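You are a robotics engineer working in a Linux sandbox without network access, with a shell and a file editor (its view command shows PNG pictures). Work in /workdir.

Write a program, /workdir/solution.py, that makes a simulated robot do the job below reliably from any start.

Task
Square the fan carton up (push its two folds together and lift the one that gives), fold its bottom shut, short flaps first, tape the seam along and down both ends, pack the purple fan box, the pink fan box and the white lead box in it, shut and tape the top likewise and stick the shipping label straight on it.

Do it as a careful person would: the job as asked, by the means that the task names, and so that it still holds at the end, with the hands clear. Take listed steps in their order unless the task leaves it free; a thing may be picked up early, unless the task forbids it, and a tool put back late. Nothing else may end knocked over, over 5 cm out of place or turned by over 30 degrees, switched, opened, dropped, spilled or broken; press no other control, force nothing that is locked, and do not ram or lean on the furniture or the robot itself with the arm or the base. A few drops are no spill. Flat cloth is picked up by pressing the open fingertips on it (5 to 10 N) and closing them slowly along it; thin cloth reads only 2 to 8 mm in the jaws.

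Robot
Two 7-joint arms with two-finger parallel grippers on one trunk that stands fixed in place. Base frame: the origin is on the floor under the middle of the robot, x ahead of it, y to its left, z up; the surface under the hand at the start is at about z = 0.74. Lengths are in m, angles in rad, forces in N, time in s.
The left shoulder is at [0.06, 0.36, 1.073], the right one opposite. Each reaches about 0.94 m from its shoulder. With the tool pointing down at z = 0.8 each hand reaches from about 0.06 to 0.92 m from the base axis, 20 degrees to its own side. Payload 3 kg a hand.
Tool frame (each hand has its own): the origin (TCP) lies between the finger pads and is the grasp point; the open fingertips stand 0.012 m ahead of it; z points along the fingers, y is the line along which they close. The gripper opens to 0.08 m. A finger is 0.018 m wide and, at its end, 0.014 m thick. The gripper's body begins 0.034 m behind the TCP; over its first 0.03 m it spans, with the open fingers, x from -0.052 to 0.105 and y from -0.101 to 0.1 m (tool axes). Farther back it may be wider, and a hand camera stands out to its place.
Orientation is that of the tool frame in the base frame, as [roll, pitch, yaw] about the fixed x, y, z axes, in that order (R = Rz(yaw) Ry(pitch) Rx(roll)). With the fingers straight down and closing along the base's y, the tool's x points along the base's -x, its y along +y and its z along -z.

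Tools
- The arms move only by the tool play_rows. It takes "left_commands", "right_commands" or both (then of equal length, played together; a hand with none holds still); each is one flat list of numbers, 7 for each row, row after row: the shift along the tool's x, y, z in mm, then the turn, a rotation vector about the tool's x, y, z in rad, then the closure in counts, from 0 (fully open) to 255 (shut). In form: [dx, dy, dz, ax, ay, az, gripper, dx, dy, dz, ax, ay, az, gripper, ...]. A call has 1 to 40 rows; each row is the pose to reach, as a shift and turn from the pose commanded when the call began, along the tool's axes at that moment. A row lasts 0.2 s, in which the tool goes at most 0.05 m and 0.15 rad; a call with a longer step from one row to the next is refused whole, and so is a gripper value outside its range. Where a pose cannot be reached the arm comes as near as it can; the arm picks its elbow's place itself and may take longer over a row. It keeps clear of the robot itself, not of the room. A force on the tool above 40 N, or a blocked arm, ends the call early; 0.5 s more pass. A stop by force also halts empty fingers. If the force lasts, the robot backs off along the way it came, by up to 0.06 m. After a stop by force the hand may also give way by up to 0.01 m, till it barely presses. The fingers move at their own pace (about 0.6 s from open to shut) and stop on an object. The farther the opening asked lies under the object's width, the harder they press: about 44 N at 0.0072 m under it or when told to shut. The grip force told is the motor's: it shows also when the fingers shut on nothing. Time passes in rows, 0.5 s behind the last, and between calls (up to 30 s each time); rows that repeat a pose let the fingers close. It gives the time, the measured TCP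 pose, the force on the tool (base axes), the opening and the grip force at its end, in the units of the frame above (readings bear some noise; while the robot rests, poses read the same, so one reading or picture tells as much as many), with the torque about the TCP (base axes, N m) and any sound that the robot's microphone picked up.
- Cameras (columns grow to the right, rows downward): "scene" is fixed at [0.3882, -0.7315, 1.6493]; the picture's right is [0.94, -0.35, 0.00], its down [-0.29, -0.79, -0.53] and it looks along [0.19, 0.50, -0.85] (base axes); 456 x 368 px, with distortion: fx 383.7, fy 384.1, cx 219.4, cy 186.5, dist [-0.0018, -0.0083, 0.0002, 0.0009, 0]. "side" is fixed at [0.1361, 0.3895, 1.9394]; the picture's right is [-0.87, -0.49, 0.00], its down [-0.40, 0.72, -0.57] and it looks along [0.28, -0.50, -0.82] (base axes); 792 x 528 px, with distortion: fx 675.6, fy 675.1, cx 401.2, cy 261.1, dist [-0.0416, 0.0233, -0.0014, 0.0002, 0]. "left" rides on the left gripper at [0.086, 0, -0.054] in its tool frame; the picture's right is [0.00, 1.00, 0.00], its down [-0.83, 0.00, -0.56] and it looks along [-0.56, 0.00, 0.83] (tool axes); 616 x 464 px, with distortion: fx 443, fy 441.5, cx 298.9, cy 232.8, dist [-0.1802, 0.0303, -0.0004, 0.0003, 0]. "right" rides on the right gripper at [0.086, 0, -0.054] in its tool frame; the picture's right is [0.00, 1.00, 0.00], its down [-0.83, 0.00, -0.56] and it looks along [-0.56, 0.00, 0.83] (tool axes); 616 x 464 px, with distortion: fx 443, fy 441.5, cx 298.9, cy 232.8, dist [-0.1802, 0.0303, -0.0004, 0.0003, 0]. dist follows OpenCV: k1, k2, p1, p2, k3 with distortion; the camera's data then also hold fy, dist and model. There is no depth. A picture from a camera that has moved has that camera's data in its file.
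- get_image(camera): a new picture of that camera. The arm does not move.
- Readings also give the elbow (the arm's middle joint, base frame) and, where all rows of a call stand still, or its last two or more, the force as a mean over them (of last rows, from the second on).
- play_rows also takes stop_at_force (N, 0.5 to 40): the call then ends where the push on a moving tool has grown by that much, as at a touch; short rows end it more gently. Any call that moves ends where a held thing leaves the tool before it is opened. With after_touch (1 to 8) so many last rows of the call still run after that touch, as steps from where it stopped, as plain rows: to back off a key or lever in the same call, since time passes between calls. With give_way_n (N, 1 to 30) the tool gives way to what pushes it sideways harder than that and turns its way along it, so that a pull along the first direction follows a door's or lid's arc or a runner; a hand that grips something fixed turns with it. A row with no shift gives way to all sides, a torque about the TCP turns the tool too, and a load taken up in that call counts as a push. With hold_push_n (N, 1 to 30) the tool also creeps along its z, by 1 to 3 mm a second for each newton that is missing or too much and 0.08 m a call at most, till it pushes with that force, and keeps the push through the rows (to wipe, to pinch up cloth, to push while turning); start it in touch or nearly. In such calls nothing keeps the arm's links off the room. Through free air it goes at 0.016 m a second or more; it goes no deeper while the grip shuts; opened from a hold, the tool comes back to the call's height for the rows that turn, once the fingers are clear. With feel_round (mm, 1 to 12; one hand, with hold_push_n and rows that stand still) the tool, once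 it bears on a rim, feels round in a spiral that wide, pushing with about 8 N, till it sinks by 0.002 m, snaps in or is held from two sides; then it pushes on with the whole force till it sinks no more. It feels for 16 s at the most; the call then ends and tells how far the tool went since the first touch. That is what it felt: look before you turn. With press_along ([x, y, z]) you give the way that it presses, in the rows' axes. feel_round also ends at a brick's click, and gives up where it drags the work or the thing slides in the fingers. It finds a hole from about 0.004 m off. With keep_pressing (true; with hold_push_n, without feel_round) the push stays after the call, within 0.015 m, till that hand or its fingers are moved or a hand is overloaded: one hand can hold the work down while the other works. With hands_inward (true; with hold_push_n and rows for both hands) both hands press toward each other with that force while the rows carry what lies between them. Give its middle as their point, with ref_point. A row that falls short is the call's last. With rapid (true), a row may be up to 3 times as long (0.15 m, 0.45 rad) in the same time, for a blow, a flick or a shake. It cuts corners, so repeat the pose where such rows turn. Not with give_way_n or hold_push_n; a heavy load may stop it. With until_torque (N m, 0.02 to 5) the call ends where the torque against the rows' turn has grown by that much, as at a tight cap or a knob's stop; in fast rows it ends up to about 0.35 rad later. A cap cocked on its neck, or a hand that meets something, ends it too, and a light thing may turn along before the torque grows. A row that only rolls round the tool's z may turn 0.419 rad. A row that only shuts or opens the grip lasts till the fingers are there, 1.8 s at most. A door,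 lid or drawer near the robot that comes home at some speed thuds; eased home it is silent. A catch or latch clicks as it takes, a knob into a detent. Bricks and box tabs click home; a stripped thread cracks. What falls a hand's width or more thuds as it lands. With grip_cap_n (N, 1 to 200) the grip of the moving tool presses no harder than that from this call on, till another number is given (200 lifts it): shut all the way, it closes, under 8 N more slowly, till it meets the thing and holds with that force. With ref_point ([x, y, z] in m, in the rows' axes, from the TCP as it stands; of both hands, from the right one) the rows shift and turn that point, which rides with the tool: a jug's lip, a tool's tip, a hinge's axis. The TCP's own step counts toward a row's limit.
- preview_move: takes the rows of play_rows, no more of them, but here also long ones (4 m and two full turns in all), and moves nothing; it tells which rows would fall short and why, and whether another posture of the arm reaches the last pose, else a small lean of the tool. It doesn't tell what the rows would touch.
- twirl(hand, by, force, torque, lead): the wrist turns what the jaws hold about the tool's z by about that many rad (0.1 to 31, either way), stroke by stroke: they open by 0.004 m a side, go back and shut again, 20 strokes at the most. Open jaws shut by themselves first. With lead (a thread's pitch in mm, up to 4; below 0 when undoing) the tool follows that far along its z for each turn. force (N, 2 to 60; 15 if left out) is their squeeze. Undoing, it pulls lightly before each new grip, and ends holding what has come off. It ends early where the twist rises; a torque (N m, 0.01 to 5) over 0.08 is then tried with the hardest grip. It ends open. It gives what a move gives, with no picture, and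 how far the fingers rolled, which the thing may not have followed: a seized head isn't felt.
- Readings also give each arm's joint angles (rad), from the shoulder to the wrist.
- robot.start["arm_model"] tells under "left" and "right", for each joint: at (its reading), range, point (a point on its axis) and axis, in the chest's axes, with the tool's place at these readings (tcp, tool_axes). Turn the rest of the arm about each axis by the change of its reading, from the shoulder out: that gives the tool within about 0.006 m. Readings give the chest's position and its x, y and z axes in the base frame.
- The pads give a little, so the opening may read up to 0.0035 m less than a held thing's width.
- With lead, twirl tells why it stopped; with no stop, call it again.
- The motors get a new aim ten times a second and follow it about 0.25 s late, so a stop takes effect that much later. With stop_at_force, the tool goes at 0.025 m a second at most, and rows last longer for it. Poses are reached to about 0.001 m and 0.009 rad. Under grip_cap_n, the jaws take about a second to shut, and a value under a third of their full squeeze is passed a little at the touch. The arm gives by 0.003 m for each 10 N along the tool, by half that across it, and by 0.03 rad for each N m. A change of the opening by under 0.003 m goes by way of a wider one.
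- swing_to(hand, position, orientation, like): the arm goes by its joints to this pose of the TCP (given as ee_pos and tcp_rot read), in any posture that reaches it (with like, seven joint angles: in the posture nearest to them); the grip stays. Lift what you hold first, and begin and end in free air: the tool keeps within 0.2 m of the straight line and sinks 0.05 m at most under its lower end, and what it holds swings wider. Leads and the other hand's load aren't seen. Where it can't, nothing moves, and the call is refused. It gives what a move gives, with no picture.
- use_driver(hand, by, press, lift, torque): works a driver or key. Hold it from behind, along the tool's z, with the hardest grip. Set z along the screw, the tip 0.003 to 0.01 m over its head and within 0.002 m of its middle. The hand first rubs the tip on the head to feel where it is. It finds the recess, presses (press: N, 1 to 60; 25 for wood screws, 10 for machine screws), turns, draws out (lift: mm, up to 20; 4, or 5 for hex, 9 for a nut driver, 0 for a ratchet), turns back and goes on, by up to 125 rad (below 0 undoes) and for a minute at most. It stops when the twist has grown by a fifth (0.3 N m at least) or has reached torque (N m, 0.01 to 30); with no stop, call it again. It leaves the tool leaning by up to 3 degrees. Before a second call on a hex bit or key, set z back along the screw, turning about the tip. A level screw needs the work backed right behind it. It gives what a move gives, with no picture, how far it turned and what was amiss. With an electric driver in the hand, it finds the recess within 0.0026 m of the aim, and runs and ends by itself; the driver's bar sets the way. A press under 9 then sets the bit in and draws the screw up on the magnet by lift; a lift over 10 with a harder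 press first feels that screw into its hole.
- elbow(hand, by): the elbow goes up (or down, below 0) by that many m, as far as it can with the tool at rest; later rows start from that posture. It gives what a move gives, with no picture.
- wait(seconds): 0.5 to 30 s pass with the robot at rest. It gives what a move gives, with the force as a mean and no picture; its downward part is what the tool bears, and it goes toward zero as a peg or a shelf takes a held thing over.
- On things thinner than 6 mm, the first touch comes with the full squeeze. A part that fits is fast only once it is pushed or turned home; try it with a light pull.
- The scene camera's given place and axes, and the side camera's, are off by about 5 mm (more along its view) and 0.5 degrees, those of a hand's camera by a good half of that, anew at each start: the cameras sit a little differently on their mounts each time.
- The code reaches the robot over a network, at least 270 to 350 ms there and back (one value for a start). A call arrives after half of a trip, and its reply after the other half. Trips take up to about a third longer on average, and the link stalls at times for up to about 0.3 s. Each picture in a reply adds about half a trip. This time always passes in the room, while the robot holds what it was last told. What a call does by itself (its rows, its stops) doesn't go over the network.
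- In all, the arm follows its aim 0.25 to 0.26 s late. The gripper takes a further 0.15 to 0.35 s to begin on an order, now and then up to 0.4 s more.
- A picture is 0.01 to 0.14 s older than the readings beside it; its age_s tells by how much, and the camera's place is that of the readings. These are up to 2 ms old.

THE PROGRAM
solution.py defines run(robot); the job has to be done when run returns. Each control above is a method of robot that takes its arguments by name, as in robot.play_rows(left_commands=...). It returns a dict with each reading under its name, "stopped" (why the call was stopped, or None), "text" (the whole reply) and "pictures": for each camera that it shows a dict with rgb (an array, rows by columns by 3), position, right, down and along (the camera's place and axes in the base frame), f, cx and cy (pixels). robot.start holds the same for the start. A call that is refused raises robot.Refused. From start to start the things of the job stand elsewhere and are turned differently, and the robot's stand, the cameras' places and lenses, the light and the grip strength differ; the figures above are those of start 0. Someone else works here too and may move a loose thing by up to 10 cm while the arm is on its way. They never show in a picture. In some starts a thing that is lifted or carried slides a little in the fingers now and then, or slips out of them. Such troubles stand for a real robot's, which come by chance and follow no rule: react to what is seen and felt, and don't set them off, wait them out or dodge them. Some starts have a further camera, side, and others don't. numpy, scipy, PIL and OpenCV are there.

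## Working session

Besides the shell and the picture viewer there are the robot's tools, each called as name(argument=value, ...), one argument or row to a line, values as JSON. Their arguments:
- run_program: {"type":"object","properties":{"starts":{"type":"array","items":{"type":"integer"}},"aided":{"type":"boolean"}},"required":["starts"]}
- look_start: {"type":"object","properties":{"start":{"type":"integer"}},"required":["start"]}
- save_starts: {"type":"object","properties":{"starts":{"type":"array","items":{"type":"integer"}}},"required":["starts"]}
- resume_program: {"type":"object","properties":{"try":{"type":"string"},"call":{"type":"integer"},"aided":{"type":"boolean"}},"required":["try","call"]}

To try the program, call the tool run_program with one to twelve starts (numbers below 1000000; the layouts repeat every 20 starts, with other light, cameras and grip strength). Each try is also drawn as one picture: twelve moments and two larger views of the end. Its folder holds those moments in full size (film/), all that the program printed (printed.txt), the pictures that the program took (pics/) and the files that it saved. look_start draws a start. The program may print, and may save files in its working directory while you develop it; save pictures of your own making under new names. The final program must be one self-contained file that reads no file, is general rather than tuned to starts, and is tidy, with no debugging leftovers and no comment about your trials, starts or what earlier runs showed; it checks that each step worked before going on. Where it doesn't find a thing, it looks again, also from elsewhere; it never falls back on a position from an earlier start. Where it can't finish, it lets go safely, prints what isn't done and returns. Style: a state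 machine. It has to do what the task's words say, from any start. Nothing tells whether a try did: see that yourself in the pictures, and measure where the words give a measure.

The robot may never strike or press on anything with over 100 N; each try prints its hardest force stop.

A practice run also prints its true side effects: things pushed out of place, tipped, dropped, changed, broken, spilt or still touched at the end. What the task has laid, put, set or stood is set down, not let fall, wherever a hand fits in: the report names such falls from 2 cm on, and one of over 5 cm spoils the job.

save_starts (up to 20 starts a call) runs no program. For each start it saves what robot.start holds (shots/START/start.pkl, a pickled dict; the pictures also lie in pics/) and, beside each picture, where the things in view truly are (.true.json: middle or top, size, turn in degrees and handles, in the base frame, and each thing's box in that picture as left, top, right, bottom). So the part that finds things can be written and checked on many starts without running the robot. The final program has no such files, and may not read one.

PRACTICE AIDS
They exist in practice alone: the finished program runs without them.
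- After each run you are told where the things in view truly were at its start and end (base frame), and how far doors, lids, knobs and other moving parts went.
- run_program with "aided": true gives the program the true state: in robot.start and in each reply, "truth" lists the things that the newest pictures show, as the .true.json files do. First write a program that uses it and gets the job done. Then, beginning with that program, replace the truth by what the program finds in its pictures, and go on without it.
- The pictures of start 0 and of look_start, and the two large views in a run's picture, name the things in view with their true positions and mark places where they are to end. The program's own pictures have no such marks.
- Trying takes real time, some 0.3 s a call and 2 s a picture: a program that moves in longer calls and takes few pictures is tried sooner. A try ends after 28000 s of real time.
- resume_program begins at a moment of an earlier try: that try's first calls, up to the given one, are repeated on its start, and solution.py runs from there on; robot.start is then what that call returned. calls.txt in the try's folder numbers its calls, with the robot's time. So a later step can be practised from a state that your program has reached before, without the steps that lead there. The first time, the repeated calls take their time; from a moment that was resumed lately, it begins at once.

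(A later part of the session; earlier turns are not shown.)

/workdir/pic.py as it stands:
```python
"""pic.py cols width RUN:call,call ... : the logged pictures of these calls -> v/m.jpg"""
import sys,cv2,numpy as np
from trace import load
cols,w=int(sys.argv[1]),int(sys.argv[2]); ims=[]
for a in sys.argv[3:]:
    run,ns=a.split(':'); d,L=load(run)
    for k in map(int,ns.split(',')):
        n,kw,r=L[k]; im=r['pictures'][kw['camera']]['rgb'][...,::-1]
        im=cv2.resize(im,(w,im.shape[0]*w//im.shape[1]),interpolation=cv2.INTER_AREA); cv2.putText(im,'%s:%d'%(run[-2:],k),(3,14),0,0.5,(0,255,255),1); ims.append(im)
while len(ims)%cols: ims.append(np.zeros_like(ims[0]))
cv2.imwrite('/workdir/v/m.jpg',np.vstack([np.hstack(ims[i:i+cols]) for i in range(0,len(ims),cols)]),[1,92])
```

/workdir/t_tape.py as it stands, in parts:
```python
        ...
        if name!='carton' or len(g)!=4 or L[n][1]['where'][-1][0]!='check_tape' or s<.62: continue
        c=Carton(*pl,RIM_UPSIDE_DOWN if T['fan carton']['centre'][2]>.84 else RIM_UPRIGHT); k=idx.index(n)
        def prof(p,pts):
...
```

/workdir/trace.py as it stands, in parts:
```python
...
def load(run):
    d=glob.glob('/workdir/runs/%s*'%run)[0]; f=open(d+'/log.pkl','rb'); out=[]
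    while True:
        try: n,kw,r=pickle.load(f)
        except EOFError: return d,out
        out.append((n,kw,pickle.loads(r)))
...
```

```bash
cd /workdir && python3 trace.py 055_start215 116 153 x m | cut -c1-200; echo; python3 trace.py 055_start215 556 582 x m | cut -c1-260
```

```text
116 go_home('right')| L F-1,-1,13 g80 470,-194,958 M0.00,0.02,0.03 R F-1,-0,-4 g22 478,-464,1170 M-0.12,0.13,-0.01 
117 move(right=path[0], speed=0.1, spi| L F-1,1,13 g80 470,-194,958 M0.03,0.02,-0.01 R F0,0,-4 g22 426,-266,1380 M-0.26,0.10,0.03 
118 prepare(right=path)| L F-1,-1,11 g80 470,-194,958 M0.04,0.04,-0.01 R F0,0,-4 g22 425,-266,1379 M-0.20,0.10,-0.01 
119 swing prepare(right=path)| L F-0,-2,12 g80 470,-194,958 M0.03,-0.02,-0.01 R F0,-1,-4 g22 426,-265,1380 M-0.23,0.09,0.00 
120 prepare(right=path)| L F-1,-0,12 g80 470,-194,958 M0.03,-0.04,-0.02 R F1,-0,-5 g22 426,-265,1380 M-0.22,0.09,0.00 
121 move(right=path[1], dwell=2)| L F-1,-1,12 g80 470,-194,958 M0.03,0.01,-0.05 R F-0,-0,-4 g22 636,-79,1162 M-0.21,-0.02,-0.01 
123 move(right=tape_path(end_lean)[1:3| L F-2,-0,12 g80 470,-194,958 M0.05,0.02,0.02 R F0,-0,-4 g22 660,-69,1074 M-0.19,0.00,0.00 
124 move(right=gun_pose(along, up, lea| L F-2,-1,12 g80 470,-194,958 M0.06,-0.03,0.02 R F0,0,-4 g22 658,-69,1074 M-0.22,-0.02,0.02 
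125 gone = bear(2, 0.028, push, stiffn| L F-0,-1,13 g80 470,-194,958 M0.06,-0.03,-0.01 R F0,0,-4 g22 656,-71,1074 M-0.16,-0.07,-0.05 
126 gone = bear(2, 0.028, push, stiffn| L F-2,-1,12 g80 470,-194,958 M-0.03,0.03,-0.02 R F1,2,-3 g22 655,-71,1074 M-0.04,-0.22,-0.17 
127 gone = bear(2, 0.028, push, stiffn| L F-1,-0,13 g80 470,-194,958 M-0.02,0.01,0.05 R F2,2,-4 g22 653,-72,1073 M0.02,-0.30,-0.25 
128 move(right=turned(tool, lever, np.| L F-0,-1,13 g80 470,-194,958 M-0.01,-0.01,0.01 R F3,2,-4 g22 654,-72,1074 M0.12,-0.43,-0.16 
129 move(right=turned(tool, lever, np.| L F-2,-2,13 g80 470,-194,958 M0.03,0.03,0.00 R F4,2,-4 g22 646,-77,1090 M0.17,-0.54,-0.18 
130 move(right=turned(tool, lever, np.| L F-2,-1,13 g80 470,-194,958 M0.02,0.01,0.00 R F4,2,-5 g22 633,-84,1111 M0.15,-0.51,-0.14 
131 move(right=gun_pose(wall - 0.012, | L F-1,-0,13 g80 470,-194,958 M0.05,-0.01,0.11 R F1,-0,-5 g22 644,-77,1112 M-0.20,0.03,-0.03 
132 move(right=gun_pose(along, up, lea| L F-1,-0,13 g80 470,-194,958 M0.05,0.03,0.04 R F0,1,-4 g22 656,-69,1070 M-0.15,0.04,-0.04 
133 gone = bear(2, 0.028, push, stiffn| L F-2,-1,12 g80 470,-194,958 M0.08,0.02,0.01 R F-1,1,-5 g22 654,-69,1072 M-0.13,0.02,-0.01 
134 gone = bear(2, 0.028, push, stiffn| L F-2,-1,13 g80 470,-194,958 M0.03,0.01,-0.03 R F1,-0,-4 g22 653,-71,1072 M-0.16,0.01,-0.01 
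135 gone = bear(2, 0.028, push, stiffn| L F-1,-1,13 g80 470,-194,958 M0.06,0.03,0.00 R F1,1,-5 g22 650,-73,1073 M0.04,-0.25,-0.08 
136 move(right=turned(tool, lever, np.| L F-1,-1,12 g80 470,-194,958 M0.01,-0.03,0.00 R F3,2,-3 g22 652,-72,1073 M0.23,-0.52,-0.13 
137 move(right=turned(tool, lever, np.| L F-1,-0,12 g80 470,-194,958 M0.04,0.01,-0.01 R F3,2,-5 g23 645,-78,1091 M0.22,-0.51,-0.11 
138 move(right=turned(tool, lever, np.| L F-0,-1,12 g80 470,-194,958 M0.06,0.00,0.00 R F4,2,-5 g23 630,-86,1113 M0.23,-0.54,-0.12 
139 move(right=gun_pose(wall - 0.012, | L F-2,-3,13 g80 470,-194,958 M0.04,0.00,0.00 R F-0,-1,-4 g22 641,-80,1112 M-0.16,0.09,-0.01 
140 move(right=gun_pose(along, up, lea| L F-1,-1,13 g80 470,-194,958 M0.03,0.02,-0.03 R F-0,-0,-4 g22 656,-70,1073 M-0.15,0.08,0.01 
141 gone = bear(2, 0.028, push, stiffn| L F-1,-1,13 g80 470,-194,958 M0.03,0.02,0.05 R F0,0,-4 g22 655,-71,1074 M-0.15,0.06,-0.02 
142 gone = bear(2, 0.028, push, stiffn| L F-1,0,13 g80 470,-194,958 M0.05,0.00,0.01 R F-1,-0,-4 g22 653,-72,1074 M-0.15,0.08,0.01 
143 gone = bear(2, 0.028, push, stiffn| L F-1,-0,13 g80 470,-194,958 M0.04,-0.03,0.00 R F2,1,-3 g22 650,-73,1073 M0.00,-0.23,-0.02 
144 move(right=turned(tool, lever, np.| L F-1,-1,13 g80 470,-194,958 M0.01,-0.02,0.01 R F2,2,-4 g22 652,-73,1073 M0.23,-0.45,-0.02 
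145 move(right=turned(tool, lever, np.| L F-1,-1,12 g80 470,-194,958 M0.07,0.00,0.02 R F3,1,-4 g23 644,-78,1091 M0.18,-0.39,0.04 
146 move(right=turned(tool, lever, np.| L F-1,-1,13 g80 470,-194,958 M0.02,0.02,0.03 R F3,2,-3 g24 630,-86,1112 M0.21,-0.40,0.04 
147 move(right=gun_pose(wall - 0.012, | L F-2,-0,13 g80 470,-194,958 M0.01,0.05,0.04 R F1,-1,-5 g22 642,-79,1111 M-0.14,0.11,-0.03 
148 shift(right=np.clip(force('right')| L F-2,-1,13 g80 470,-194,958 M0.04,-0.02,0.03 R F-0,1,-4 g22 645,-80,1117 M-0.16,0.05,0.00 
149 shift(right=Z * 0.1, speed=0.08)| L F-2,-1,13 g80 470,-194,958 M-0.02,-0.01,0.02 R F-1,0,-5 g22 643,-80,1216 M-0.12,0.07,0.00 
150 move(right=gun_aloft(), speed=0.15| L F-0,-1,12 g80 470,-194,958 M0.02,0.03,0.01 R F-0,-0,-4 g22 422,-264,1380 M-0.12,0.14,-0.02 
151 prepare(right=[above, grip])| L F-2,-2,13 g80 470,-194,958 M0.04,-0.01,-0.05 R F0,-1,-4 g22 422,-265,1379 M-0.11,0.13,0.00 
152 swing prepare(right=[above, grip])| L F0,0,6 g80 470,-194,961 M-0.04,0.06,-0.02 R F0,0,-0 g0 452,-325,1228 M0.01,0.02,0.02 !!heard: thud, thud !!stopped (right hand): the held thing left the tool;
153 grip(**{hand: min(gap(hand) + 0.01| L F0,1,4 g80 470,-194,960 M0.02,0.03,-0.02 R F0,0,-0 g16 451,-325,1228 M-0.02,-0.03,-0.01 

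556 move(left=[shifted(aim['left'], Z | L F0,0,0 g80 409,-86,863 M-0.01,0.00,0.00 R F0,0,6 g22 491,-120,1034 M-0.16,-0.01,0.03 
557 bear(14, 0.017, left=-Z)| L F-0,0,4 g80 409,-86,859 M-0.01,0.04,-0.02 R F0,0,6 g22 491,-120,1034 M-0.18,0.02,0.02 
558 bear(14, 0.017, left=-Z)| L F-2,2,14 g80 409,-86,859 M0.03,0.14,-0.07 R F-0,-1,6 g22 491,-120,1034 M-0.18,0.01,-0.03 
559 move(right=gun_pose(along, ROLLER | L F-1,1,14 g80 409,-86,859 M0.07,0.11,-0.07 R F1,1,7 g22 417,-169,1033 M0.15,-0.32,-0.01 !!heard: rip, rip
560 move(right=gun_pose(along, ROLLER | L F-2,2,14 g80 409,-86,859 M0.04,0.09,-0.06 R F0,1,2 g22 339,-226,1025 M0.12,-0.31,0.00 !!heard: rip, rip
561 depth += bear(8, 0.025, lambda: fo| L F-2,0,15 g80 409,-86,859 M0.01,0.08,-0.06 R F0,-0,5 g22 340,-226,1025 M0.13,-0.27,0.01 
562 move(right=[gun_pose(OUTER_LENGTH | L F-2,1,14 g80 409,-86,859 M0.05,0.06,-0.08 R F-0,-0,-4 g22 251,-293,959 M-0.16,0.22,-0.02 
563 move(right=gun_pose(along, up, lea| L F-2,0,15 g80 409,-86,859 M0.03,0.09,-0.03 R F-0,-0,-4 g22 250,-293,950 M-0.18,0.20,-0.01 
564 gone = bear(2, 0.028, push, stiffn| L F-2,0,16 g80 409,-86,859 M0.04,0.11,-0.05 R F0,0,-5 g22 252,-292,950 M-0.15,0.19,-0.01 
565 gone = bear(2, 0.028, push, stiffn| L F-2,1,14 g80 409,-86,859 M0.05,0.09,-0.04 R F-0,0,-3 g22 253,-291,951 M-0.17,0.20,0.00 
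566 gone = bear(2, 0.028, push, stiffn| L F-2,1,15 g80 409,-86,859 M0.02,0.10,-0.06 R F-0,-0,-4 g22 253,-290,951 M-0.17,0.20,-0.01 
567 gone = bear(2, 0.028, push, stiffn| L F-3,0,15 g80 409,-86,859 M0.00,0.08,-0.04 R F-1,0,-4 g22 254,-290,951 M-0.18,0.21,0.00 
568 gone = bear(2, 0.028, push, stiffn| L F-2,1,15 g80 409,-86,859 M0.03,0.13,-0.05 R F-1,1,-4 g22 255,-289,952 M-0.14,0.21,0.00 
569 gone = bear(2, 0.028, push, stiffn| L F-2,1,14 g80 409,-86,859 M0.03,0.07,-0.05 R F0,-1,-4 g22 256,-289,951 M-0.15,0.19,-0.01 
570 gone = bear(2, 0.028, push, stiffn| L F-1,1,15 g80 409,-86,859 M-0.03,0.10,-0.01 R F-1,1,-4 g22 257,-288,952 M-0.18,0.19,0.00 
571 gone = bear(2, 0.028, push, stiffn| L F-2,-1,15 g80 409,-86,859 M0.01,0.12,-0.05 R F0,-0,-4 g22 258,-288,952 M-0.15,0.18,0.00 
572 gone = bear(2, 0.028, push, stiffn| L F-1,1,15 g80 409,-86,859 M0.01,0.09,-0.01 R F-0,0,-5 g22 259,-287,952 M-0.15,0.17,0.01 
573 gone = bear(2, 0.028, push, stiffn| L F-2,2,15 g80 409,-87,859 M0.02,0.11,-0.04 R F-1,0,-4 g22 260,-286,952 M-0.17,0.18,-0.04 
574 gone = bear(2, 0.028, push, stiffn| L F-2,1,15 g80 409,-87,859 M0.05,0.08,-0.04 R F-3,-2,-0 g22 260,-286,952 M-0.18,0.13,-0.05 !!heard: rip
575 move(right=turned(tool, lever, np.| L F-2,1,15 g80 409,-86,859 M0.04,0.09,-0.02 R F-6,-4,-1 g23 260,-286,951 M-0.42,0.49,-0.05 
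576 move(right=turned(tool, lever, np.| L F4,0,13 g80 411,-85,859 M-0.05,0.08,0.11 R F-18,-11,14 g22 257,-288,936 M0.15,-0.38,0.11 
577 move(right=turned(tool, lever, np.| L F-1,-0,3 g80 412,-85,859 M0.03,-0.05,0.02 R F0,0,-5 g22 255,-289,927 M-0.16,0.19,0.05 !!stopped in row 4 (right hand): the force on the tool passed its limit at 45 N (the readings are from after the stop); the commande
578 shift(right=np.clip(force('right')| L F0,1,3 g80 412,-85,859 M-0.04,0.03,0.02 R F0,-1,-4 g22 256,-288,932 M-0.17,0.18,0.03 
579 shift(right=Z * 0.1, speed=0.08)| L F0,-1,3 g80 412,-85,859 M-0.03,0.06,0.04 R F-0,0,-4 g22 255,-288,1032 M-0.18,0.18,0.02 !!heard: snap
580 move(right=gun_aloft(), speed=0.15| L F0,-1,4 g80 412,-85,859 M-0.04,0.03,0.02 R F0,0,-4 g22 426,-260,1381 M-0.03,0.11,-0.02 
581 prepare(right=[above, grip])| L F1,-0,5 g80 412,-85,859 M0.01,0.03,-0.02 R F-0,0,-5 g22 425,-260,1380 M-0.09,0.12,0.00 
582 swing prepare(right=[above, grip])| L F1,-0,4 g80 412,-85,859 M-0.02,0.03,-0.07 R F-0,-0,-4 g22 480,-460,1173 M-0.15,0.19,0.02 
```

```bash
cd /workdir && export OMP_NUM_THREADS=1 OPENBLAS_NUM_THREADS=1; sed -i "s/RIM_UPSIDE_DOWN if T\['fan carton'\]\['centre'\]\[2\]>.84 else RIM_UPRIGHT/RIM_UPRIGHT if any(l.split()[1]=='pack' and int(l.split()[0])<n for l in open(d+'\/states.txt')) else RIM_UPSIDE_DOWN/" t_tape.py; timeout 400 python3 t_tape.py $(ls runs | grep ^055) | cut -c1-130
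```

```text
055_start200 170 seam min 0.55 | 45 45 39 32 30 28 27 26 28 31 22 | 37 42 45 45 45 44 45 49 20  0 -2
055_start200 419 seam min 0.55 | 17  9  7  7  8 10 12 12 13 13 12 |  3  4  4  1  0  1  0  2  1  1  1
055_start201 186 seam min 0.67 |  7 17 15 13 14 13 15 18 23 19  5 | 28 25 24 21 18 15 19 26 15  2 -0
055_start201 444 seam min 0.65 | -3  2 11 14 14 14 14 14 13 12 12 |  6  3  2  2  3  3  3  4  3  2 -0
055_start202 179 seam min 0.62 | 41 48 49 48 50 53 55 53 53 53 29 |  9 13 14 18 22 23 26 24  2 -2 -1
055_start202 436 seam min 0.61 | 31 26 21 18 16 14 11 10  9  7  6 |  5  4  1 -2 -2 -4 -4 -4 -5 -6 -6
055_start203 180 seam min 0.57 | 36 32 24 20 22 24 24 25 29 31 16 | 13 20 15 10  8  3  3  4 10 12  2
055_start203 432 seam min 0.59 | 30 27 23 22 23 23 23 22 22 21 19 |  5  5  6  2 -2 -10 -11 -11 -12 -12 -13
055_start205 166 seam min 0.59 |  9 18 20 15 14 14 14 17 21 24 15 | 17  6  5  5 13 16 21 27 37 26  4
055_start205 416 seam min 0.63 |  4 11 19 20 20 20 19 18 19 19 19 | 20 16 12  9  8  6  6  6  6  4  2
055_start206 168 seam min 0.65 | 28 24 21 15 14 12 11 11 11 18 20 | 30 26 26 26 22 23 21 22 29  9  1
055_start206 435 seam min 0.64 | 24 18 16 13 11 12 11 11 11 10 10 |  2 -2 -5 -6 -6 -6 -8 -7 -8 -9 -9
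055_start208 179 seam min 0.58 | 26 30 27 24 23 23 23 25 28 30 18 | 19 11  8  3  0  4  5 10 18  8 -0
055_start208 433 seam min 0.64 | 21 25 25 24 25 25 24 24 23 21 20 | 19 15  9  6  5  5  5  4  3  3  2
055_start212 252 seam min 0.59 | 33 35 29 16 14 13 12 12 13 17 20 | 17 19 23 23 21 20 19 25 25  5  1
055_start212 576 seam min 0.63 | -1 13 18 19 19 19 19 19 19 19 18 | 24 19 13 11 10  9  8  8  7  6  4
055_start213 182 seam min 0.57 | 45 38 25 19 18 18 19 22 24 28 23 | 18 23 26 28 26 25 25 28 35 21  2
055_start213 428 seam min 0.63 |  2  7 13 15 16 18 18 19 19 19 18 | 22 17 13  8  6  6  5  4  4  3  1
055_start214 183 seam min 0.60 | 23 21 19 19 18 16 17 22 19  6 -1 | 18  9  7  6  5  6  7 12 23 30 10
055_start214 451 seam min 0.61 | -6 -0  9 13 13 13 14 13 13 14 13 | 10  7  7  6  6  6  6  5  3  2  0
055_start215 279 seam min 0.61 | 25 18 12 10 12 10  9  9 13 18 10 |  4 11 19 27 38 45 54 60 16  1 -1
055_start215 672 seam min 0.63 | 20 18 17 17 17 18 18 18 19 20 17 | 13  6  4  1 -1 -2 -3 -5 -6 -8 -11
055_start217 174 seam min 0.64 | 30 31 29 23 23 23 25 25 27 33 32 | 16 20 20 22 22 23 26 25  2 -1 -1
055_start217 437 seam min 0.62 | 29 27 25 21 19 18 18 18 17 17 15 |  1  1  2  3  4  5  7  9 10 10 12
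```

View /workdir/v/tw.jpg

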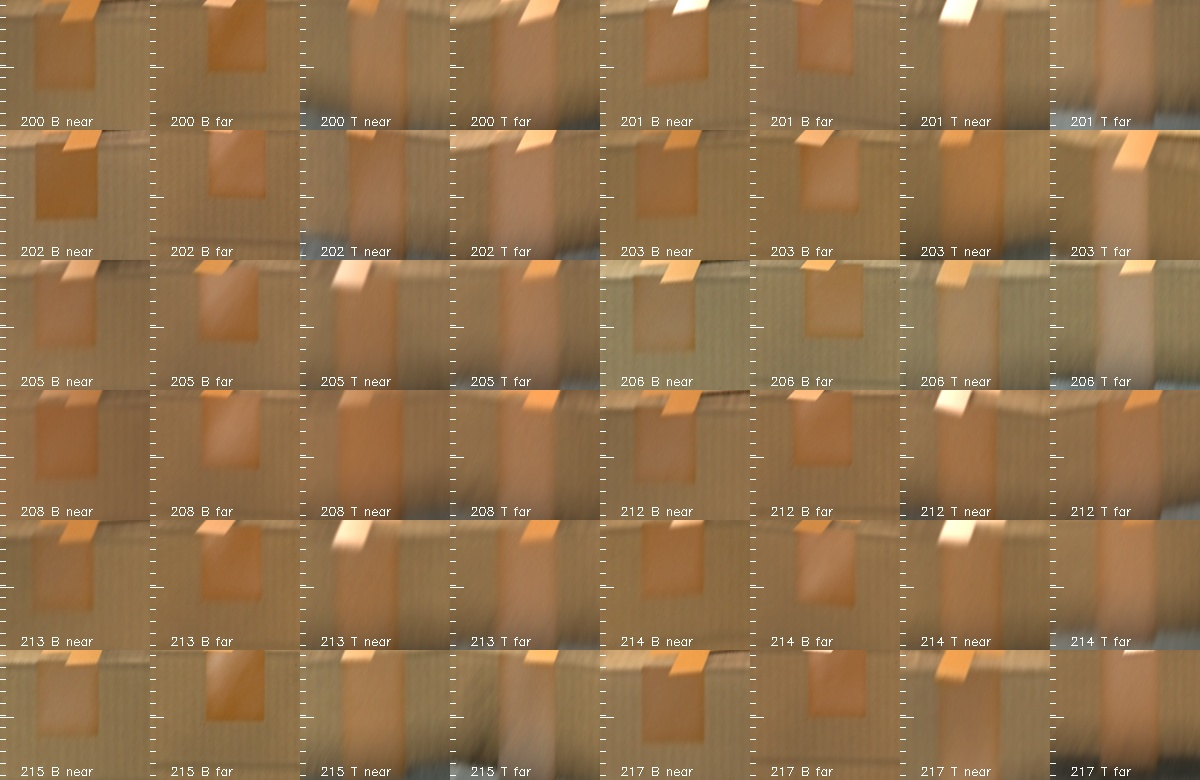

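```bash
cd /workdir && python3 trace.py 055_start212 152 172 x m | sed 's/L F[^R]*R F/R F/' | cut -c1-150; echo; python3 trace.py 055_start215 498 518 x m | sed 's/L F[^R]*R F/R F/' | cut -c1-150; python3 pic.py 4 400 055_start212:127,131,151,172 055_start215:473,477,497,518
```

```text
152 prepare(clear_of, **paths)| R F0,-0,-0 g56 431,-519,1179 M-0.04,-0.02,0.03 
153 swing prepare(clear_of, **paths)| R F0,-0,-1 g56 429,-504,1180 M-0.04,0.00,0.01 
154 prepare(clear_of, **paths)| R F0,-0,0 g56 360,-659,1030 M0.00,0.04,0.01 
156 move(**{hand: path[1] for hand, pa| R F-0,0,-0 g56 361,-657,860 M-0.04,0.03,0.03 
158 move(right=pinch, speed=0.06)| R F0,0,-0 g56 361,-656,759 M0.00,0.01,0.00 
159 grip(right=0, squeeze=14)| R F1,0,0 g22 361,-657,760 M-0.01,0.05,-0.04 
160 move(right=lift, speed=0.08)| R F-0,1,-4 g22 456,-691,1072 M0.11,0.09,-0.02 
161 prepare(right=lay)| R F0,0,-5 g22 480,-520,1172 M0.17,0.07,0.04 
162 swing prepare(right=lay)| R F0,0,-4 g22 568,-432,1215 M-0.15,0.07,0.00 
163 prepare(right=lay)| R F-0,0,-3 g22 668,-577,1086 M-0.16,0.01,0.00 
164 move(right=lay[1:], speed=0.06)| R F-1,-1,-0 g24 454,-792,822 M-0.08,-0.30,-0.25 
165 move(right=lay[1:], speed=0.06)| R F1,-1,-1 g24 449,-797,791 M-0.06,-0.29,-0.28 
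166 touch(4, right=-Z * 0.025)| R F1,-0,-1 g24 449,-798,770 M-0.08,0.00,-0.11 TOUCH
167 grip(right=0.052)| R F-0,-1,0 g52 448,-797,770 M0.00,0.01,-0.02 
168 shift(right=Z * 0.1)| R F-0,-0,-0 g52 449,-796,869 M0.02,0.01,0.01 
169 prepare(**{hand: [p] for hand, p i| R F-0,-1,0 g52 483,-516,1172 M-0.01,0.01,-0.02 
170 swing prepare(**{hand: [p] for hand, p i| R F0,-0,0 g52 430,-520,1179 M0.00,-0.02,-0.01 
171 prepare(**{hand: [p] for hand, p i| R F-0,0,-0 g52 466,-658,1286 M0.00,-0.01,0.01 

498 prepare(clear_of, **paths)| R F0,0,0 g56 430,-459,1181 M0.02,-0.04,0.00 
499 swing prepare(clear_of, **paths)| R F0,0,1 g56 427,-464,1180 M0.01,-0.01,-0.02 
500 prepare(clear_of, **paths)| R F1,0,-1 g56 353,-447,1030 M-0.01,0.00,0.01 
502 move(**{hand: path[1] for hand, pa| R F0,-1,0 g56 352,-446,859 M0.00,0.02,-0.01 
504 move(right=pinch, speed=0.06)| R F-0,-0,-0 g56 350,-447,760 M0.03,-0.01,-0.01 
505 grip(right=0, squeeze=14)| R F2,-0,0 g22 350,-447,760 M-0.04,-0.05,-0.07 
506 move(right=lift, speed=0.08)| R F-0,0,-4 g22 452,-442,1072 M0.10,0.10,0.00 
507 prepare(right=lay)| R F0,-0,-4 g22 478,-462,1171 M0.08,0.09,0.02 
508 swing prepare(right=lay)| R F-0,-0,-4 g22 568,-372,1215 M-0.18,0.07,-0.04 
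509 prepare(right=lay)| R F-1,0,-4 g22 660,-512,1084 M-0.12,0.06,0.02 
510 move(right=lay[1:], speed=0.06)| R F1,-2,-1 g24 445,-729,822 M-0.11,-0.28,-0.21 
511 move(right=lay[1:], speed=0.06)| R F1,-2,1 g24 440,-735,791 M-0.07,-0.27,-0.25 
512 touch(4, right=-Z * 0.025)| R F1,-2,-1 g23 439,-735,771 M0.05,0.00,-0.20 TOUCH
513 grip(right=0.052)| R F1,1,-0 g52 439,-735,771 M0.03,0.03,-0.03 
514 shift(right=Z * 0.1)| R F1,1,-1 g52 439,-735,871 M-0.02,-0.02,-0.01 
515 prepare(**{hand: [p] for hand, p i| R F1,1,-1 g52 484,-454,1172 M0.06,-0.02,0.03 
516 swing prepare(**{hand: [p] for hand, p i| R F-0,-1,1 g52 430,-460,1179 M0.04,0.02,0.02 
517 prepare(**{hand: [p] for hand, p i| R F1,0,1 g52 454,-595,1288 M0.00,-0.01,0.00 
```

View /workdir/v/m.jpg

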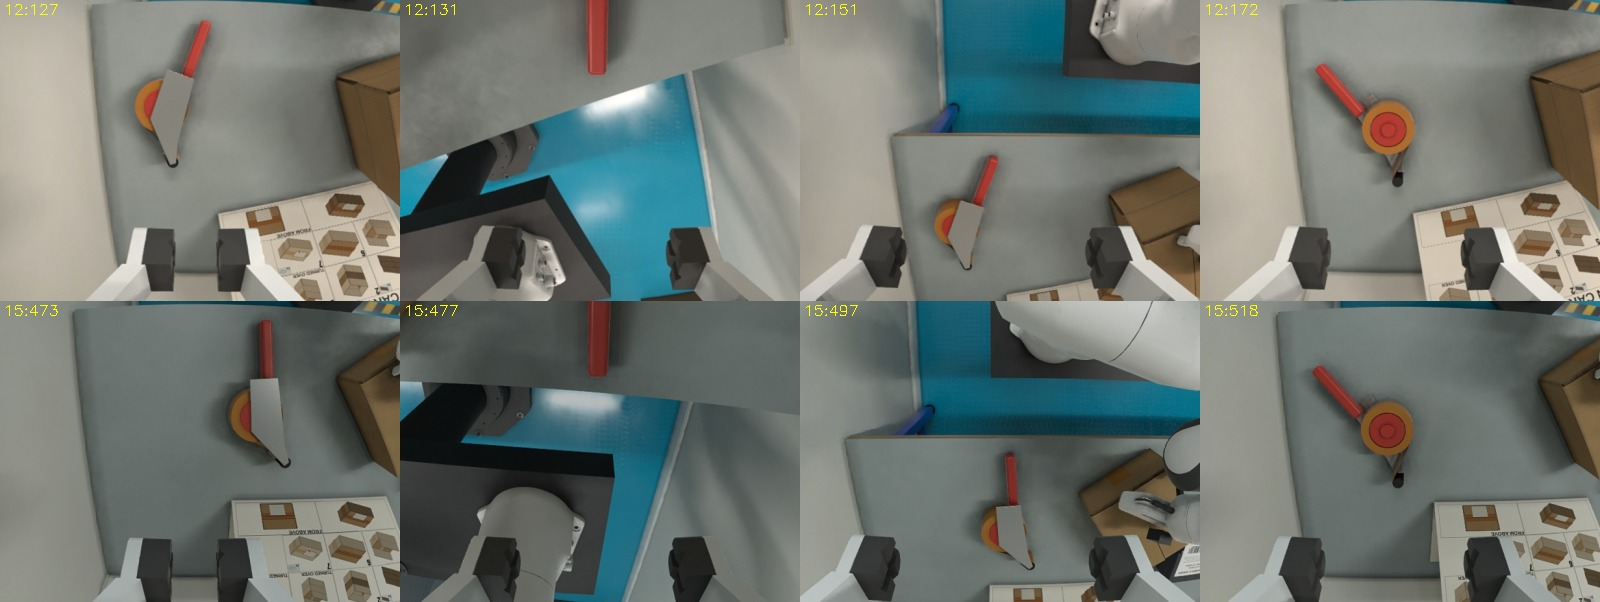

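```bash
cd /workdir && export OMP_NUM_THREADS=1 OPENBLAS_NUM_THREADS=1; cat slips.py; timeout 500 python3 slips.py $(ls runs | grep -E '^0(4[5-9]|5[0-5])') | cut -c1-230
```

```text
import sys,glob,os,pickle,numpy as np
from trace import load
for run in sys.argv[1:]:
  for d in sorted(glob.glob('runs/%s_*'%run)):
    if not os.path.exists(d+'/log.pkl'): continue
    if 'left the tool' not in open(d+'/printed.txt').read(): continue
    f=open(d+'/log.pkl','rb'); L=[]
    while True:
        try: n,kw,r=pickle.load(f)
        except EOFError: break
        r=pickle.loads(r)
        if isinstance(r,dict): r.pop('pictures',None)
        L.append((n,kw,r))
    for i,(n,kw,r) in enumerate(L):
        if isinstance(r,dict) and 'left the tool' in (r.get('stopped') or ''):
            h='left' if 'left hand' in r['stopped'] else 'right'; w=[x[0] for x in kw['where']]
            nm='red tape gun' if any('gun' in x or 'tape' in x for x in w) else None; land=''
            for _,_,q in L[i:i+14]:
                for t in (q.get('truth',[]) if isinstance(q,dict) else []):
                    if t['name']==nm: land='%s yaw %d tilt %d'%(t['centre'],t['yaw'],t['tilt'])
            print(d[5:],i,'/'.join(w),r['stopped'][11:17],'from',np.round(L[i-1][2].get(h+'_ee_pos',[0]),2),'at',np.round(r[h+'_ee_pos'],2),land)
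```

```bash
cd /workdir && cat > t.py <<'E'
import pickle,glob,numpy as np
good=[]
for d in sorted(glob.glob('runs/05[2-5]_*')):
    f=open(d+'/finds.pkl','rb')
    while True:
        try: n,fn,name,g,(pl,s),T=pickle.load(f)
        except EOFError: break
        if name=='handle': print(d[5:],n,name,None if pl is None else pl.round(3),'%.2f'%s)
        if name=='gun':
            if s>.86: good.append(s)
            elif s>.3: print(d[5:],n,name,pl.round(3),'%.2f'%s)
print(len(good),np.percentile(good,[0,5,50]))
E
python3 t.py; cat layouts.py | head -30; sed -n 1,200p fake.py | cut -c1-200
```

```text
052_start101 12 gun [ 0.421 -0.452 16.387] 0.84
052_start6 12 gun [ 0.595 -0.517 -4.139] 0.85
052_start6 42 gun [  0.753  -0.537 130.427] 0.42
052_start6 42 handle [  0.866  -0.622 -48.542] 0.68
052_start6 54 handle [  0.851  -0.634 -90.584] 0.20
052_start6 58 gun [  0.849  -0.615 166.264] 0.42
052_start6 58 handle [ 0.837 -0.647 53.183] 0.49
052_start6 62 gun [  0.756  -0.546 131.587] 0.46
052_start6 62 handle [  0.868  -0.623 -50.743] 0.73
052_start6 74 handle [  0.853  -0.63  -89.706] 0.20
052_start6 78 gun [  0.848  -0.616 165.422] 0.43
052_start6 78 handle [ 0.837 -0.647 53.351] 0.47
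052_start6 82 gun [  0.773  -0.558 129.189] 0.48
052_start6 82 handle [  0.868  -0.623 -50.951] 0.74
052_start6 94 handle [  0.797  -0.584 -19.659] 0.39
052_start6 98 gun [ 0.849 -0.616 90.799] 0.33
052_start6 98 handle [ 0.836 -0.647 52.535] 0.55
052_start6 102 gun [  0.771  -0.557 129.679] 0.47
052_start6 102 handle [  0.868  -0.623 -50.679] 0.74
052_start6 118 gun [  0.752  -0.537 130.369] 0.41
052_start6 122 gun [  0.859  -0.605 141.294] 0.40
052_start6 126 gun [  0.756  -0.547 131.652] 0.47
052_start6 134 gun [  0.752  -0.537 130.381] 0.42
052_start6 134 handle [  0.865  -0.622 -48.47 ] 0.68
052_start6 146 handle [  0.853  -0.636 -89.339] 0.34
052_start6 150 gun [  0.847  -0.618 168.871] 0.41
052_start6 150 handle [   0.843   -0.65  -117.285] 0.43
052_start6 154 gun [  0.756  -0.546 131.544] 0.46
052_start6 154 handle [  0.868  -0.623 -50.75 ] 0.74
052_start6 166 handle [  0.853  -0.622 -90.294] 0.24
052_start6 170 gun [  0.848  -0.618 161.416] 0.43
052_start6 170 handle [ 0.835 -0.647 49.775] 0.51
052_start6 174 gun [  0.756  -0.547 131.547] 0.46
052_start6 174 handle [  0.868  -0.623 -50.801] 0.74
052_start6 182 handle [  0.846  -0.462 -89.789] 0.01
052_start6 186 gun [  0.835  -0.63  140.076] 0.47
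052_start6 186 handle [  0.896  -0.646 -39.089] 0.65
052_start6 198 gun [  0.845  -0.701 151.923] 0.38
052_start6 214 handle [ 0.832 -0.682 -8.248] 0.63
052_start6 225 handle [ 0.832 -0.682 -8.326] 0.63
052_start6 236 handle [ 0.832 -0.682 -8.411] 0.62
052_start6 247 handle [ 0.832 -0.682 -8.455] 0.62
052_start6 262 gun [  0.848  -0.701 164.314] 0.37
052_start6 278 handle [ 0.832 -0.682 -8.232] 0.63
052_start6 289 handle [ 0.832 -0.683 -8.24 ] 0.63
052_start6 300 handle [ 0.833 -0.683 -8.109] 0.63
052_start6 311 handle [ 0.832 -0.682 -8.186] 0.63
052_start6 322 handle [ 0.832 -0.682 -8.319] 0.63
053_start6 12 gun [ 0.595 -0.518 -4.157] 0.85
053_start6 81 gun [ 0.573 -0.527 -6.476] 0.86
053_start6 151 gun [ 0.549 -0.525 -6.908] 0.85
054_start14 19 handle [ 0.336 -0.64  10.336] 0.81
054_start14 36 handle [ 0.695 -0.409 90.236] 0.02
054_start14 40 gun [  0.699  -0.804 151.312] 0.34
054_start14 40 handle [ 0.711 -0.804 -4.755] 0.66
054_start14 53 handle [ 0.694 -0.441 90.333] 0.02
054_start14 57 handle [  0.719  -0.773 102.003] 0.41
054_start14 61 handle [ 0.719 -0.822  1.237] 0.48
054_start14 69 handle [ 0.695 -0.385 90.511] 0.02
054_start14 73 handle [ 0.714 -0.82   8.655] 0.36
054_start14 77 handle [ 0.719 -0.822  1.187] 0.46
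054_start14 85 handle [ 0.694 -0.329 90.916] 0.02
054_start14 89 handle [ 0.715 -0.821  9.011] 0.35
054_start14 93 handle [ 0.719 -0.823  1.49 ] 0.50
054_start17 19 handle [ 0.689 -0.632  5.039] 0.82
054_start17 40 handle [ 0.549 -0.346 83.928] 0.00
054_start17 44 handle [ 0.529 -0.49  58.928] 0.00
054_start17 48 handle None 0.00
054_start17 56 handle [ 0.549 -0.338 83.928] 0.00
054_start17 60 handle None 0.00
054_start17 64 handle None 0.00
054_start17 72 handle [ 0.549 -0.346 83.928] 0.00
054_start17 76 handle None 0.00
054_start17 80 handle None 0.00
054_start17 88 handle None 0.00
054_start17 92 handle None 0.00
054_start17 96 handle None 0.00
054_start6 12 gun [ 0.595 -0.518 -4.148] 0.85
054_start6 19 handle [ 0.468 -0.533 -4.459] 0.81
054_start6 40 handle [ 0.509 -0.646 44.854] 0.72
054_start6 44 handle [ 0.513 -0.636 45.201] 0.93
054_start6 61 gun [  0.299  -0.418 145.874] 0.63
054_start6 69 gun [  0.305  -0.417 142.138] 0.41
054_start6 73 gun [  0.542  -0.512 -29.822] 0.37
054_start6 77 gun [  0.3    -0.426 147.147] 0.49
054_start6 85 gun [  0.306  -0.418 141.819] 0.43
054_start6 85 handle [  0.419  -0.468 143.672] 0.73
054_start6 94 gun [  0.608  -0.388 -23.016] 0.75
054_start6 102 gun [   0.34    -0.332 -205.207] 0.57
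054_start6 106 gun [   0.353   -0.341 -204.462] 0.42
054_start9 19 handle [ 0.528 -0.716 -2.251] 0.82
054_start9 54 handle [   0.392   -0.567 -206.004] 0.42
054_start9 58 handle [   0.493   -1.019 -221.412] 0.41
054_start9 62 gun [  0.344  -0.576 -96.457] 0.31
054_start9 62 handle [   0.244   -0.943 -190.247] 0.42
055_start206 12 gun [ 0.592 -0.516 -4.748] 0.85
055_start208 12 gun [ 0.471 -0.526 15.322] 0.84
055_start212 127 gun [  0.259  -0.649 160.038] 0.63
055_start212 135 gun [  0.515  -0.682 -18.137] 0.39
055_start212 143 gun [  0.514  -0.68  -16.672] 0.38
055_start212 151 gun [  0.529  -0.684 -17.351] 0.39
055_start212 151 handle [  0.401  -0.671 162.474] 0.82
055_start212 155 handle [  0.401  -0.672 340.07 ] 0.87
055_start215 160 gun [ 0.462 -0.512 96.461] 0.85
055_start215 164 gun [ 0.461 -0.512 95.635] 0.78
055_start215 172 gun [ 0.46  -0.512 95.724] 0.78
055_start215 191 gun [  0.538  -0.521 104.652] 0.67
055_start215 199 gun [  0.538  -0.521 104.686] 0.63
055_start215 473 gun [   0.256   -0.483 -174.878] 0.64
055_start215 481 gun [   0.366   -0.444 -201.752] 0.30
055_start215 489 gun [   0.516   -0.4   -351.904] 0.39
055_start215 497 gun [   0.504   -0.409 -355.241] 0.38
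055_start215 497 handle [   0.395   -0.445 -175.561] 0.84
055_start215 501 handle [ 0.394 -0.444  4.086] 0.85
164 [0.86201966 0.87418795 0.91171581]
import json,glob
def things(n):
    T={}
    for f in glob.glob('/workdir/shots/%d/pics/*.true.json'%n):
        for t in json.load(open(f))['things']: T[t['name']]=t
    return T
"""offline kinematic check:  python3 fake.py [layouts]"""
import pickle,sys,json,os,warnings; warnings.simplefilter('ignore')
for f in ('core.py','things.py','sight.py','eyes.py','job.py','layouts.py'): exec(open('/workdir/'+f).read())
np.set_printoptions(precision=2,suppress=True,linewidth=170)
def off_segment(point, start, end):
    """Distance of a point from each of many line segments."""
    run = end - start
    share = np.clip(((point - start) * run).sum(-1) / (run * run).sum(-1), 0, 1)
    return norm(start + share[..., None] * run - point, axis=-1)


def boxpts(x,y,z,n=(2,5,3)): return np.array([[a,b,c] for a in np.linspace(*x,n[0]) for b in np.linspace(*y,n[1]) for c in np.linspace(*z,n[2])])/1000
HANDP=np.vstack([boxpts((-20,20),(-102,102),(-35,-100),(2,9,3)),boxpts((-52,-28),(-15,15),(-44,-85),(2,2,2)),np.array([[x,y,z] for x,z in((93,-48),(110,-70),(93,-84),(76,-62),(55,-80)) for y in(-13,13
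GUNP=np.array([[-107+55*cos(a),60+55*sin(a),z] for a in range(0,360,30) for z in(-27,27)]+[[13*cos(a),13*sin(a),z] for a in range(0,360,90) for z in(-27,27)]+[[-297,33,0],[-240,33,0]])/1000
def spheres(arm,q,gap,gun):
    p,R,P,A=arm.chain(q[None]); p,R,P,A=p[0],R[0],P[0],A[0]
    f=np.array([[x,s*(gap/2+t),z] for x in(-.009,.009) for s in(-1,1) for t,z in((.014,.012),(.026,-.025))])
    H=np.vstack([HANDP,f]+([(inv(GUN_GRIP)@np.c_[GUNP,np.ones(len(GUNP))].T).T[:,:3]] if gun else []))@R.T+p
    d=A[4]*np.sign(A[4]@(P[3]-P[4]))
    m=np.sign(-P[0][1]); y=A[5]*m
    S=[(P[0]+A[1]*s,.072) for s in(-.07,.07)]+[(P[0]-Z*s,.065) for s in(.1,.2)]+[(P[0]+(P[2]-P[0])*s,.06) for s in(.5,.75,1)]+[(P[3]+A[3]*s,.058) for s in(-.055,.055)]
    S+=[(P[4]+d*s+y*o,r) for s,o,r in((.38,0,.06),(.3,0,.06),(.23,0,.06),(.19,.04,.045),(.14,.07,.035),(.07,.085,.035),(0,.08,.042))]+[(P[4],.053)]
    S+=[(p-R[:,2]*s,r) for s,r in((.14,.046),(.2,.05),(.245,.045))]+[(p+R@[.045,.045,-.128],.03)]
    L=[x for x,_ in S]; r=[x for _,x in S]
    return np.vstack([L,H]),np.r_[r,np.zeros(len(H))],len(L)
NM='sh sh col col up up up el el f38 f30 f23 f19 f14 f7 f0 wr l7 l7 l7 knob h'.split()
def boxdist(P,c,yaw,size):
    d=np.abs((P-c)@axes(Z,heading(yaw)))-np.array(size)/2
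    return norm(np.maximum(d,0),axis=1)+np.minimum(d.max(1),0)
class Fake:
    class Refused(Exception): pass
    def __init__(s,n):
        s.start=pickle.load(open('/workdir/shots/%d/start.pkl'%n,'rb')); s.T=T=layout(n); s.arms={h:Arm(s.start,h) for h in HANDS}
        s.q={h:np.array(s.start[h+'_joint angles']) for h in HANDS}; s.gap={h:.08 for h in HANDS}; s.cmd={h:s.fk(h) for h in HANDS}
        s.obs={k:(np.array(t['centre']),t['yaw'],t['size']) for k,t in T.items() if isinstance(t,dict) and 'size' in t and 'centre' in t and k not in('fan carton','leaflet','shipping label') and t['si
        e=T['edge']; s.obs['table']=(np.array([e+.4,0,.715]),0,(.8,2,.05)); s.obs['wall']=(np.array([.5,T['red tape gun']['centre'][1]-.27-.5,1]),0,(3,1,3))
        s.obs['leaflet']=None
        s.gun=False; s.reset(); s.time=0; s.job=None; s.skip=set()
    def reset(s): s.w={}
    def note(s,k,v,what):
        if v<s.w.get(k,(9,))[0]:
            f=sys._getframe(1)
            while f and not isinstance(f.f_locals.get('self'),(Job,Eyes)): f=f.f_back
            s.w[k]=(v,what+('@%s%d'%(f.f_code.co_name[:3],f.f_lineno) if f else ''))
    def fk(s,h): p,R,_,_=s.arms[h].chain(s.q[h][None]); return pose(p[0],R[0])
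    def check(s,hands,tag=''):
        S={h:spheres(s.arms[h],s.q[h],s.gap[h],s.gun and h=='right') for h in HANDS}
        for h in hands:
            a=s.arms[h]; m=np.minimum(s.q[h]-a.low,a.high-s.q[h]); s.note(h[0]+'J',m.min(),'j%d'%(m.argmin()+1)+tag)
            P,r,nl=S[h]; P,r,nl=P[4:],r[4:],nl-4
            for k,o in s.obs.items():
                if k in s.skip or (k=='red tape gun' and s.gun): continue
                d=(off_segment(P*[1,0,1],np.array([s.T['leaf'],0,.74]),np.array([s.T['leaf']+.097,0,1.005])) if o is None else boxdist(P,*o))-r
                if k=='red tape gun':
                    Q=(P-o[0])@axes(Z,heading(o[1]))-[.035,.009,0]
                    d=np.minimum(np.maximum(norm(Q[:,:2],axis=1)-.055,Q[:,2]-.027),np.minimum(boxdist(Q,np.array([-.125,-.027,0]),0,(.131,.022,.03)),boxdist(Q,np.array([.06,-.052,0]),0,(.12,.044,.056)
                if k=='table': d=d[:nl+len(HANDP)]
                i=d.argmin(); s.note(h[0]+'C',d[i],k.split()[0]+(':link%d'%i if i<nl else ':h%d'%(i-nl))+tag)
            c=getattr(s.job,'carton',None)
            if c is not None:
                top=c.rim+(FLAP if getattr(s,'open',True) else .01); n=len(P) if tag or getattr(s,'transit',0) else nl-4
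                d=boxdist(P[:n],c.middle+Z*top/2,c.direction,(.247,.207,top))-r[:n]; s.note(h[0]+'C',d.min(),'carton:%d'%d.argmin()+tag)
        if s.gun:
            a=s.arms['right']; _,_,P,A=a.chain(s.q['right'][None]); tip=(s.fk('right')@[.115,0,0,1])[:3]
            s.note('rC',min(off_segment(tip,a.shoulder,a.shoulder-Z*.33),off_segment(tip,a.shoulder,P[0,2]),off_segment(tip,a.shoulder-.085*A[0,1],a.shoulder+.085*A[0,1]))-.085,'handle'+tag)
            B=a.balls(P,A)[0][8:13]; s.note('rC',(norm(B[:,:3]-tip,axis=1)-B[:,3]).min()-.015,'handle/fore'+tag)
        nl=S['left'][2]
        for h,o in (HANDS,HANDS[::-1]):
            P,r,_=S[h]; d=norm(P[:,None]-S[o][0][:nl],axis=2)-r[:,None]-S[o][1][:nl]; i,j=np.unravel_index(d.argmin(),d.shape); s.note('AA',d.min(),'%s:%s/%s'%(h[0],NM[min(i,21)],NM[j])+tag)
            T=s.fk(o); Q=(P-T[:3,3])@T[:3,:3]
            for nm,c,z in (('body',(0,0,-.0675),(.04,.204,.065)),('back',(-.04,0,-.065),(.024,.03,.041)),('cam',(.093,0,-.066),(.034,.026,.036)),('fing',(0,0,-.012),(.018,s.gap[o]+.04,.047))):
                d=boxdist(Q,np.array(c),0,z)-r; s.note('HH',d.min(),'%s%d/%s'%(h[0],d.argmin(),nm)+tag)
    def reply(s,stopped=None,text=''):
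        r={'stopped':stopped,'text':text,'t':s.time}
        for h in HANDS:
            T=s.cmd[h]; r.update({h+'_ee_pos':T[:3,3],h+'_tcp_rot':Rotation.from_matrix(T[:3,:3]).as_euler('xyz'),h+'_force':[0,0,0],h+'_moment':[0,0,0],h+'_finger_gap':s.gap[h],h+'_joint angles':s.q[
        return r
    def play_rows(s,stop_at_force=None,**kw):
        rows={h:np.reshape(kw[h+'_commands'],(-1,7)) for h in HANDS if h+'_commands' in kw}; base=dict(s.cmd); n=len(next(iter(rows.values())))
        if stop_at_force: n=(n+1)//2
        for k in range(n):
            for h,R in rows.items():
                s.cmd[h]=base[h]@pose(R[k,:3]/1000,Rotation.from_rotvec(R[k,3:6]).as_matrix()); s.gap[h]=.08*(1-R[k,6]/255)
                q,e,_,_=s.arms[h].solve(s.q[h][None],s.cmd[h],4); s.q[h]=q[0]; s.note(h[0]+'E',-e[0],str(s.cmd[h][:3,3]))
            if k%2==0 or k==n-1: s.check(rows)
        s.time+=n*.2+.9
        if os.environ.get('Q') in rows: print('        q',s.q[os.environ['Q']],s.cmd[os.environ['Q']][:3,3])
        return s.reply(*(('touch','as much as was asked') if stop_at_force else ()))
    def wait(s,seconds): s.time+=seconds; return s.reply()
    def swing_to(s,hand,position,orientation,like):
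        q0=s.q[hand]; s.cmd[hand]=pose(position,Rotation.from_euler('xyz',orientation).as_matrix())
        for t in np.linspace(0,1,9): s.q[hand]=q0+(np.array(like)-q0)*t; s.check([hand],'~')
        if os.environ.get('V'): print('      swing',hand,np.array(like))
        s.time+=4; return s.reply()
    def report(s):
        o=[]
        for k,lim in(('lE',-.002),('rE',-.002),('lJ',.08),('rJ',.08),('lC',.008),('rC',.008),('AA',.022),('HH',.01),('CC',.01)):
            if k in s.w and s.w[k][0]<lim: o.append('%s %.3f %s'%(k,*s.w[k]))
        s.reset(); return '; '.join(o)
def layout(n):
    T=things(n); x=json.load(open('/workdir/extra.json')).get(str(n),{}) if os.path.exists('/workdir/extra.json') else {}
    for k,v in x.items(): T.setdefault(k,v)
    if 'fan carton' not in T: T['fan carton']=dict(centre=[.55,-.25,.742],yaw=-90)
    c=np.array(T['fan carton']['centre']); u=heading(T['fan carton']['yaw'])
    if 'red tape gun' not in T: T['red tape gun']=dict(centre=list(c+u*.43+Z*.027),yaw=0,size=[.31,.128,.058])
    if 'label feeder' not in T: L=T['shipping label']; T['label feeder']=dict(centre=list(np.array(L['centre'])+.026*heading(L['yaw']+90)-Z*.038),yaw=L['yaw'],size=[.12,.118,.075])
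    if 'edge' not in T: T['edge']=T['red scrap tray']['centre'][0]-.29 if 'red scrap tray' in T else T['leaflet']['centre'][0]-.527 if 'leaflet' in T else T['label feeder']['centre'][0]-.34
    T['leaf']=T['leaflet']['centre'][0]-.097 if 'leaflet' in T else T['edge']+.42
    return T
exec(open('/workdir/fakejob.py').read())
```

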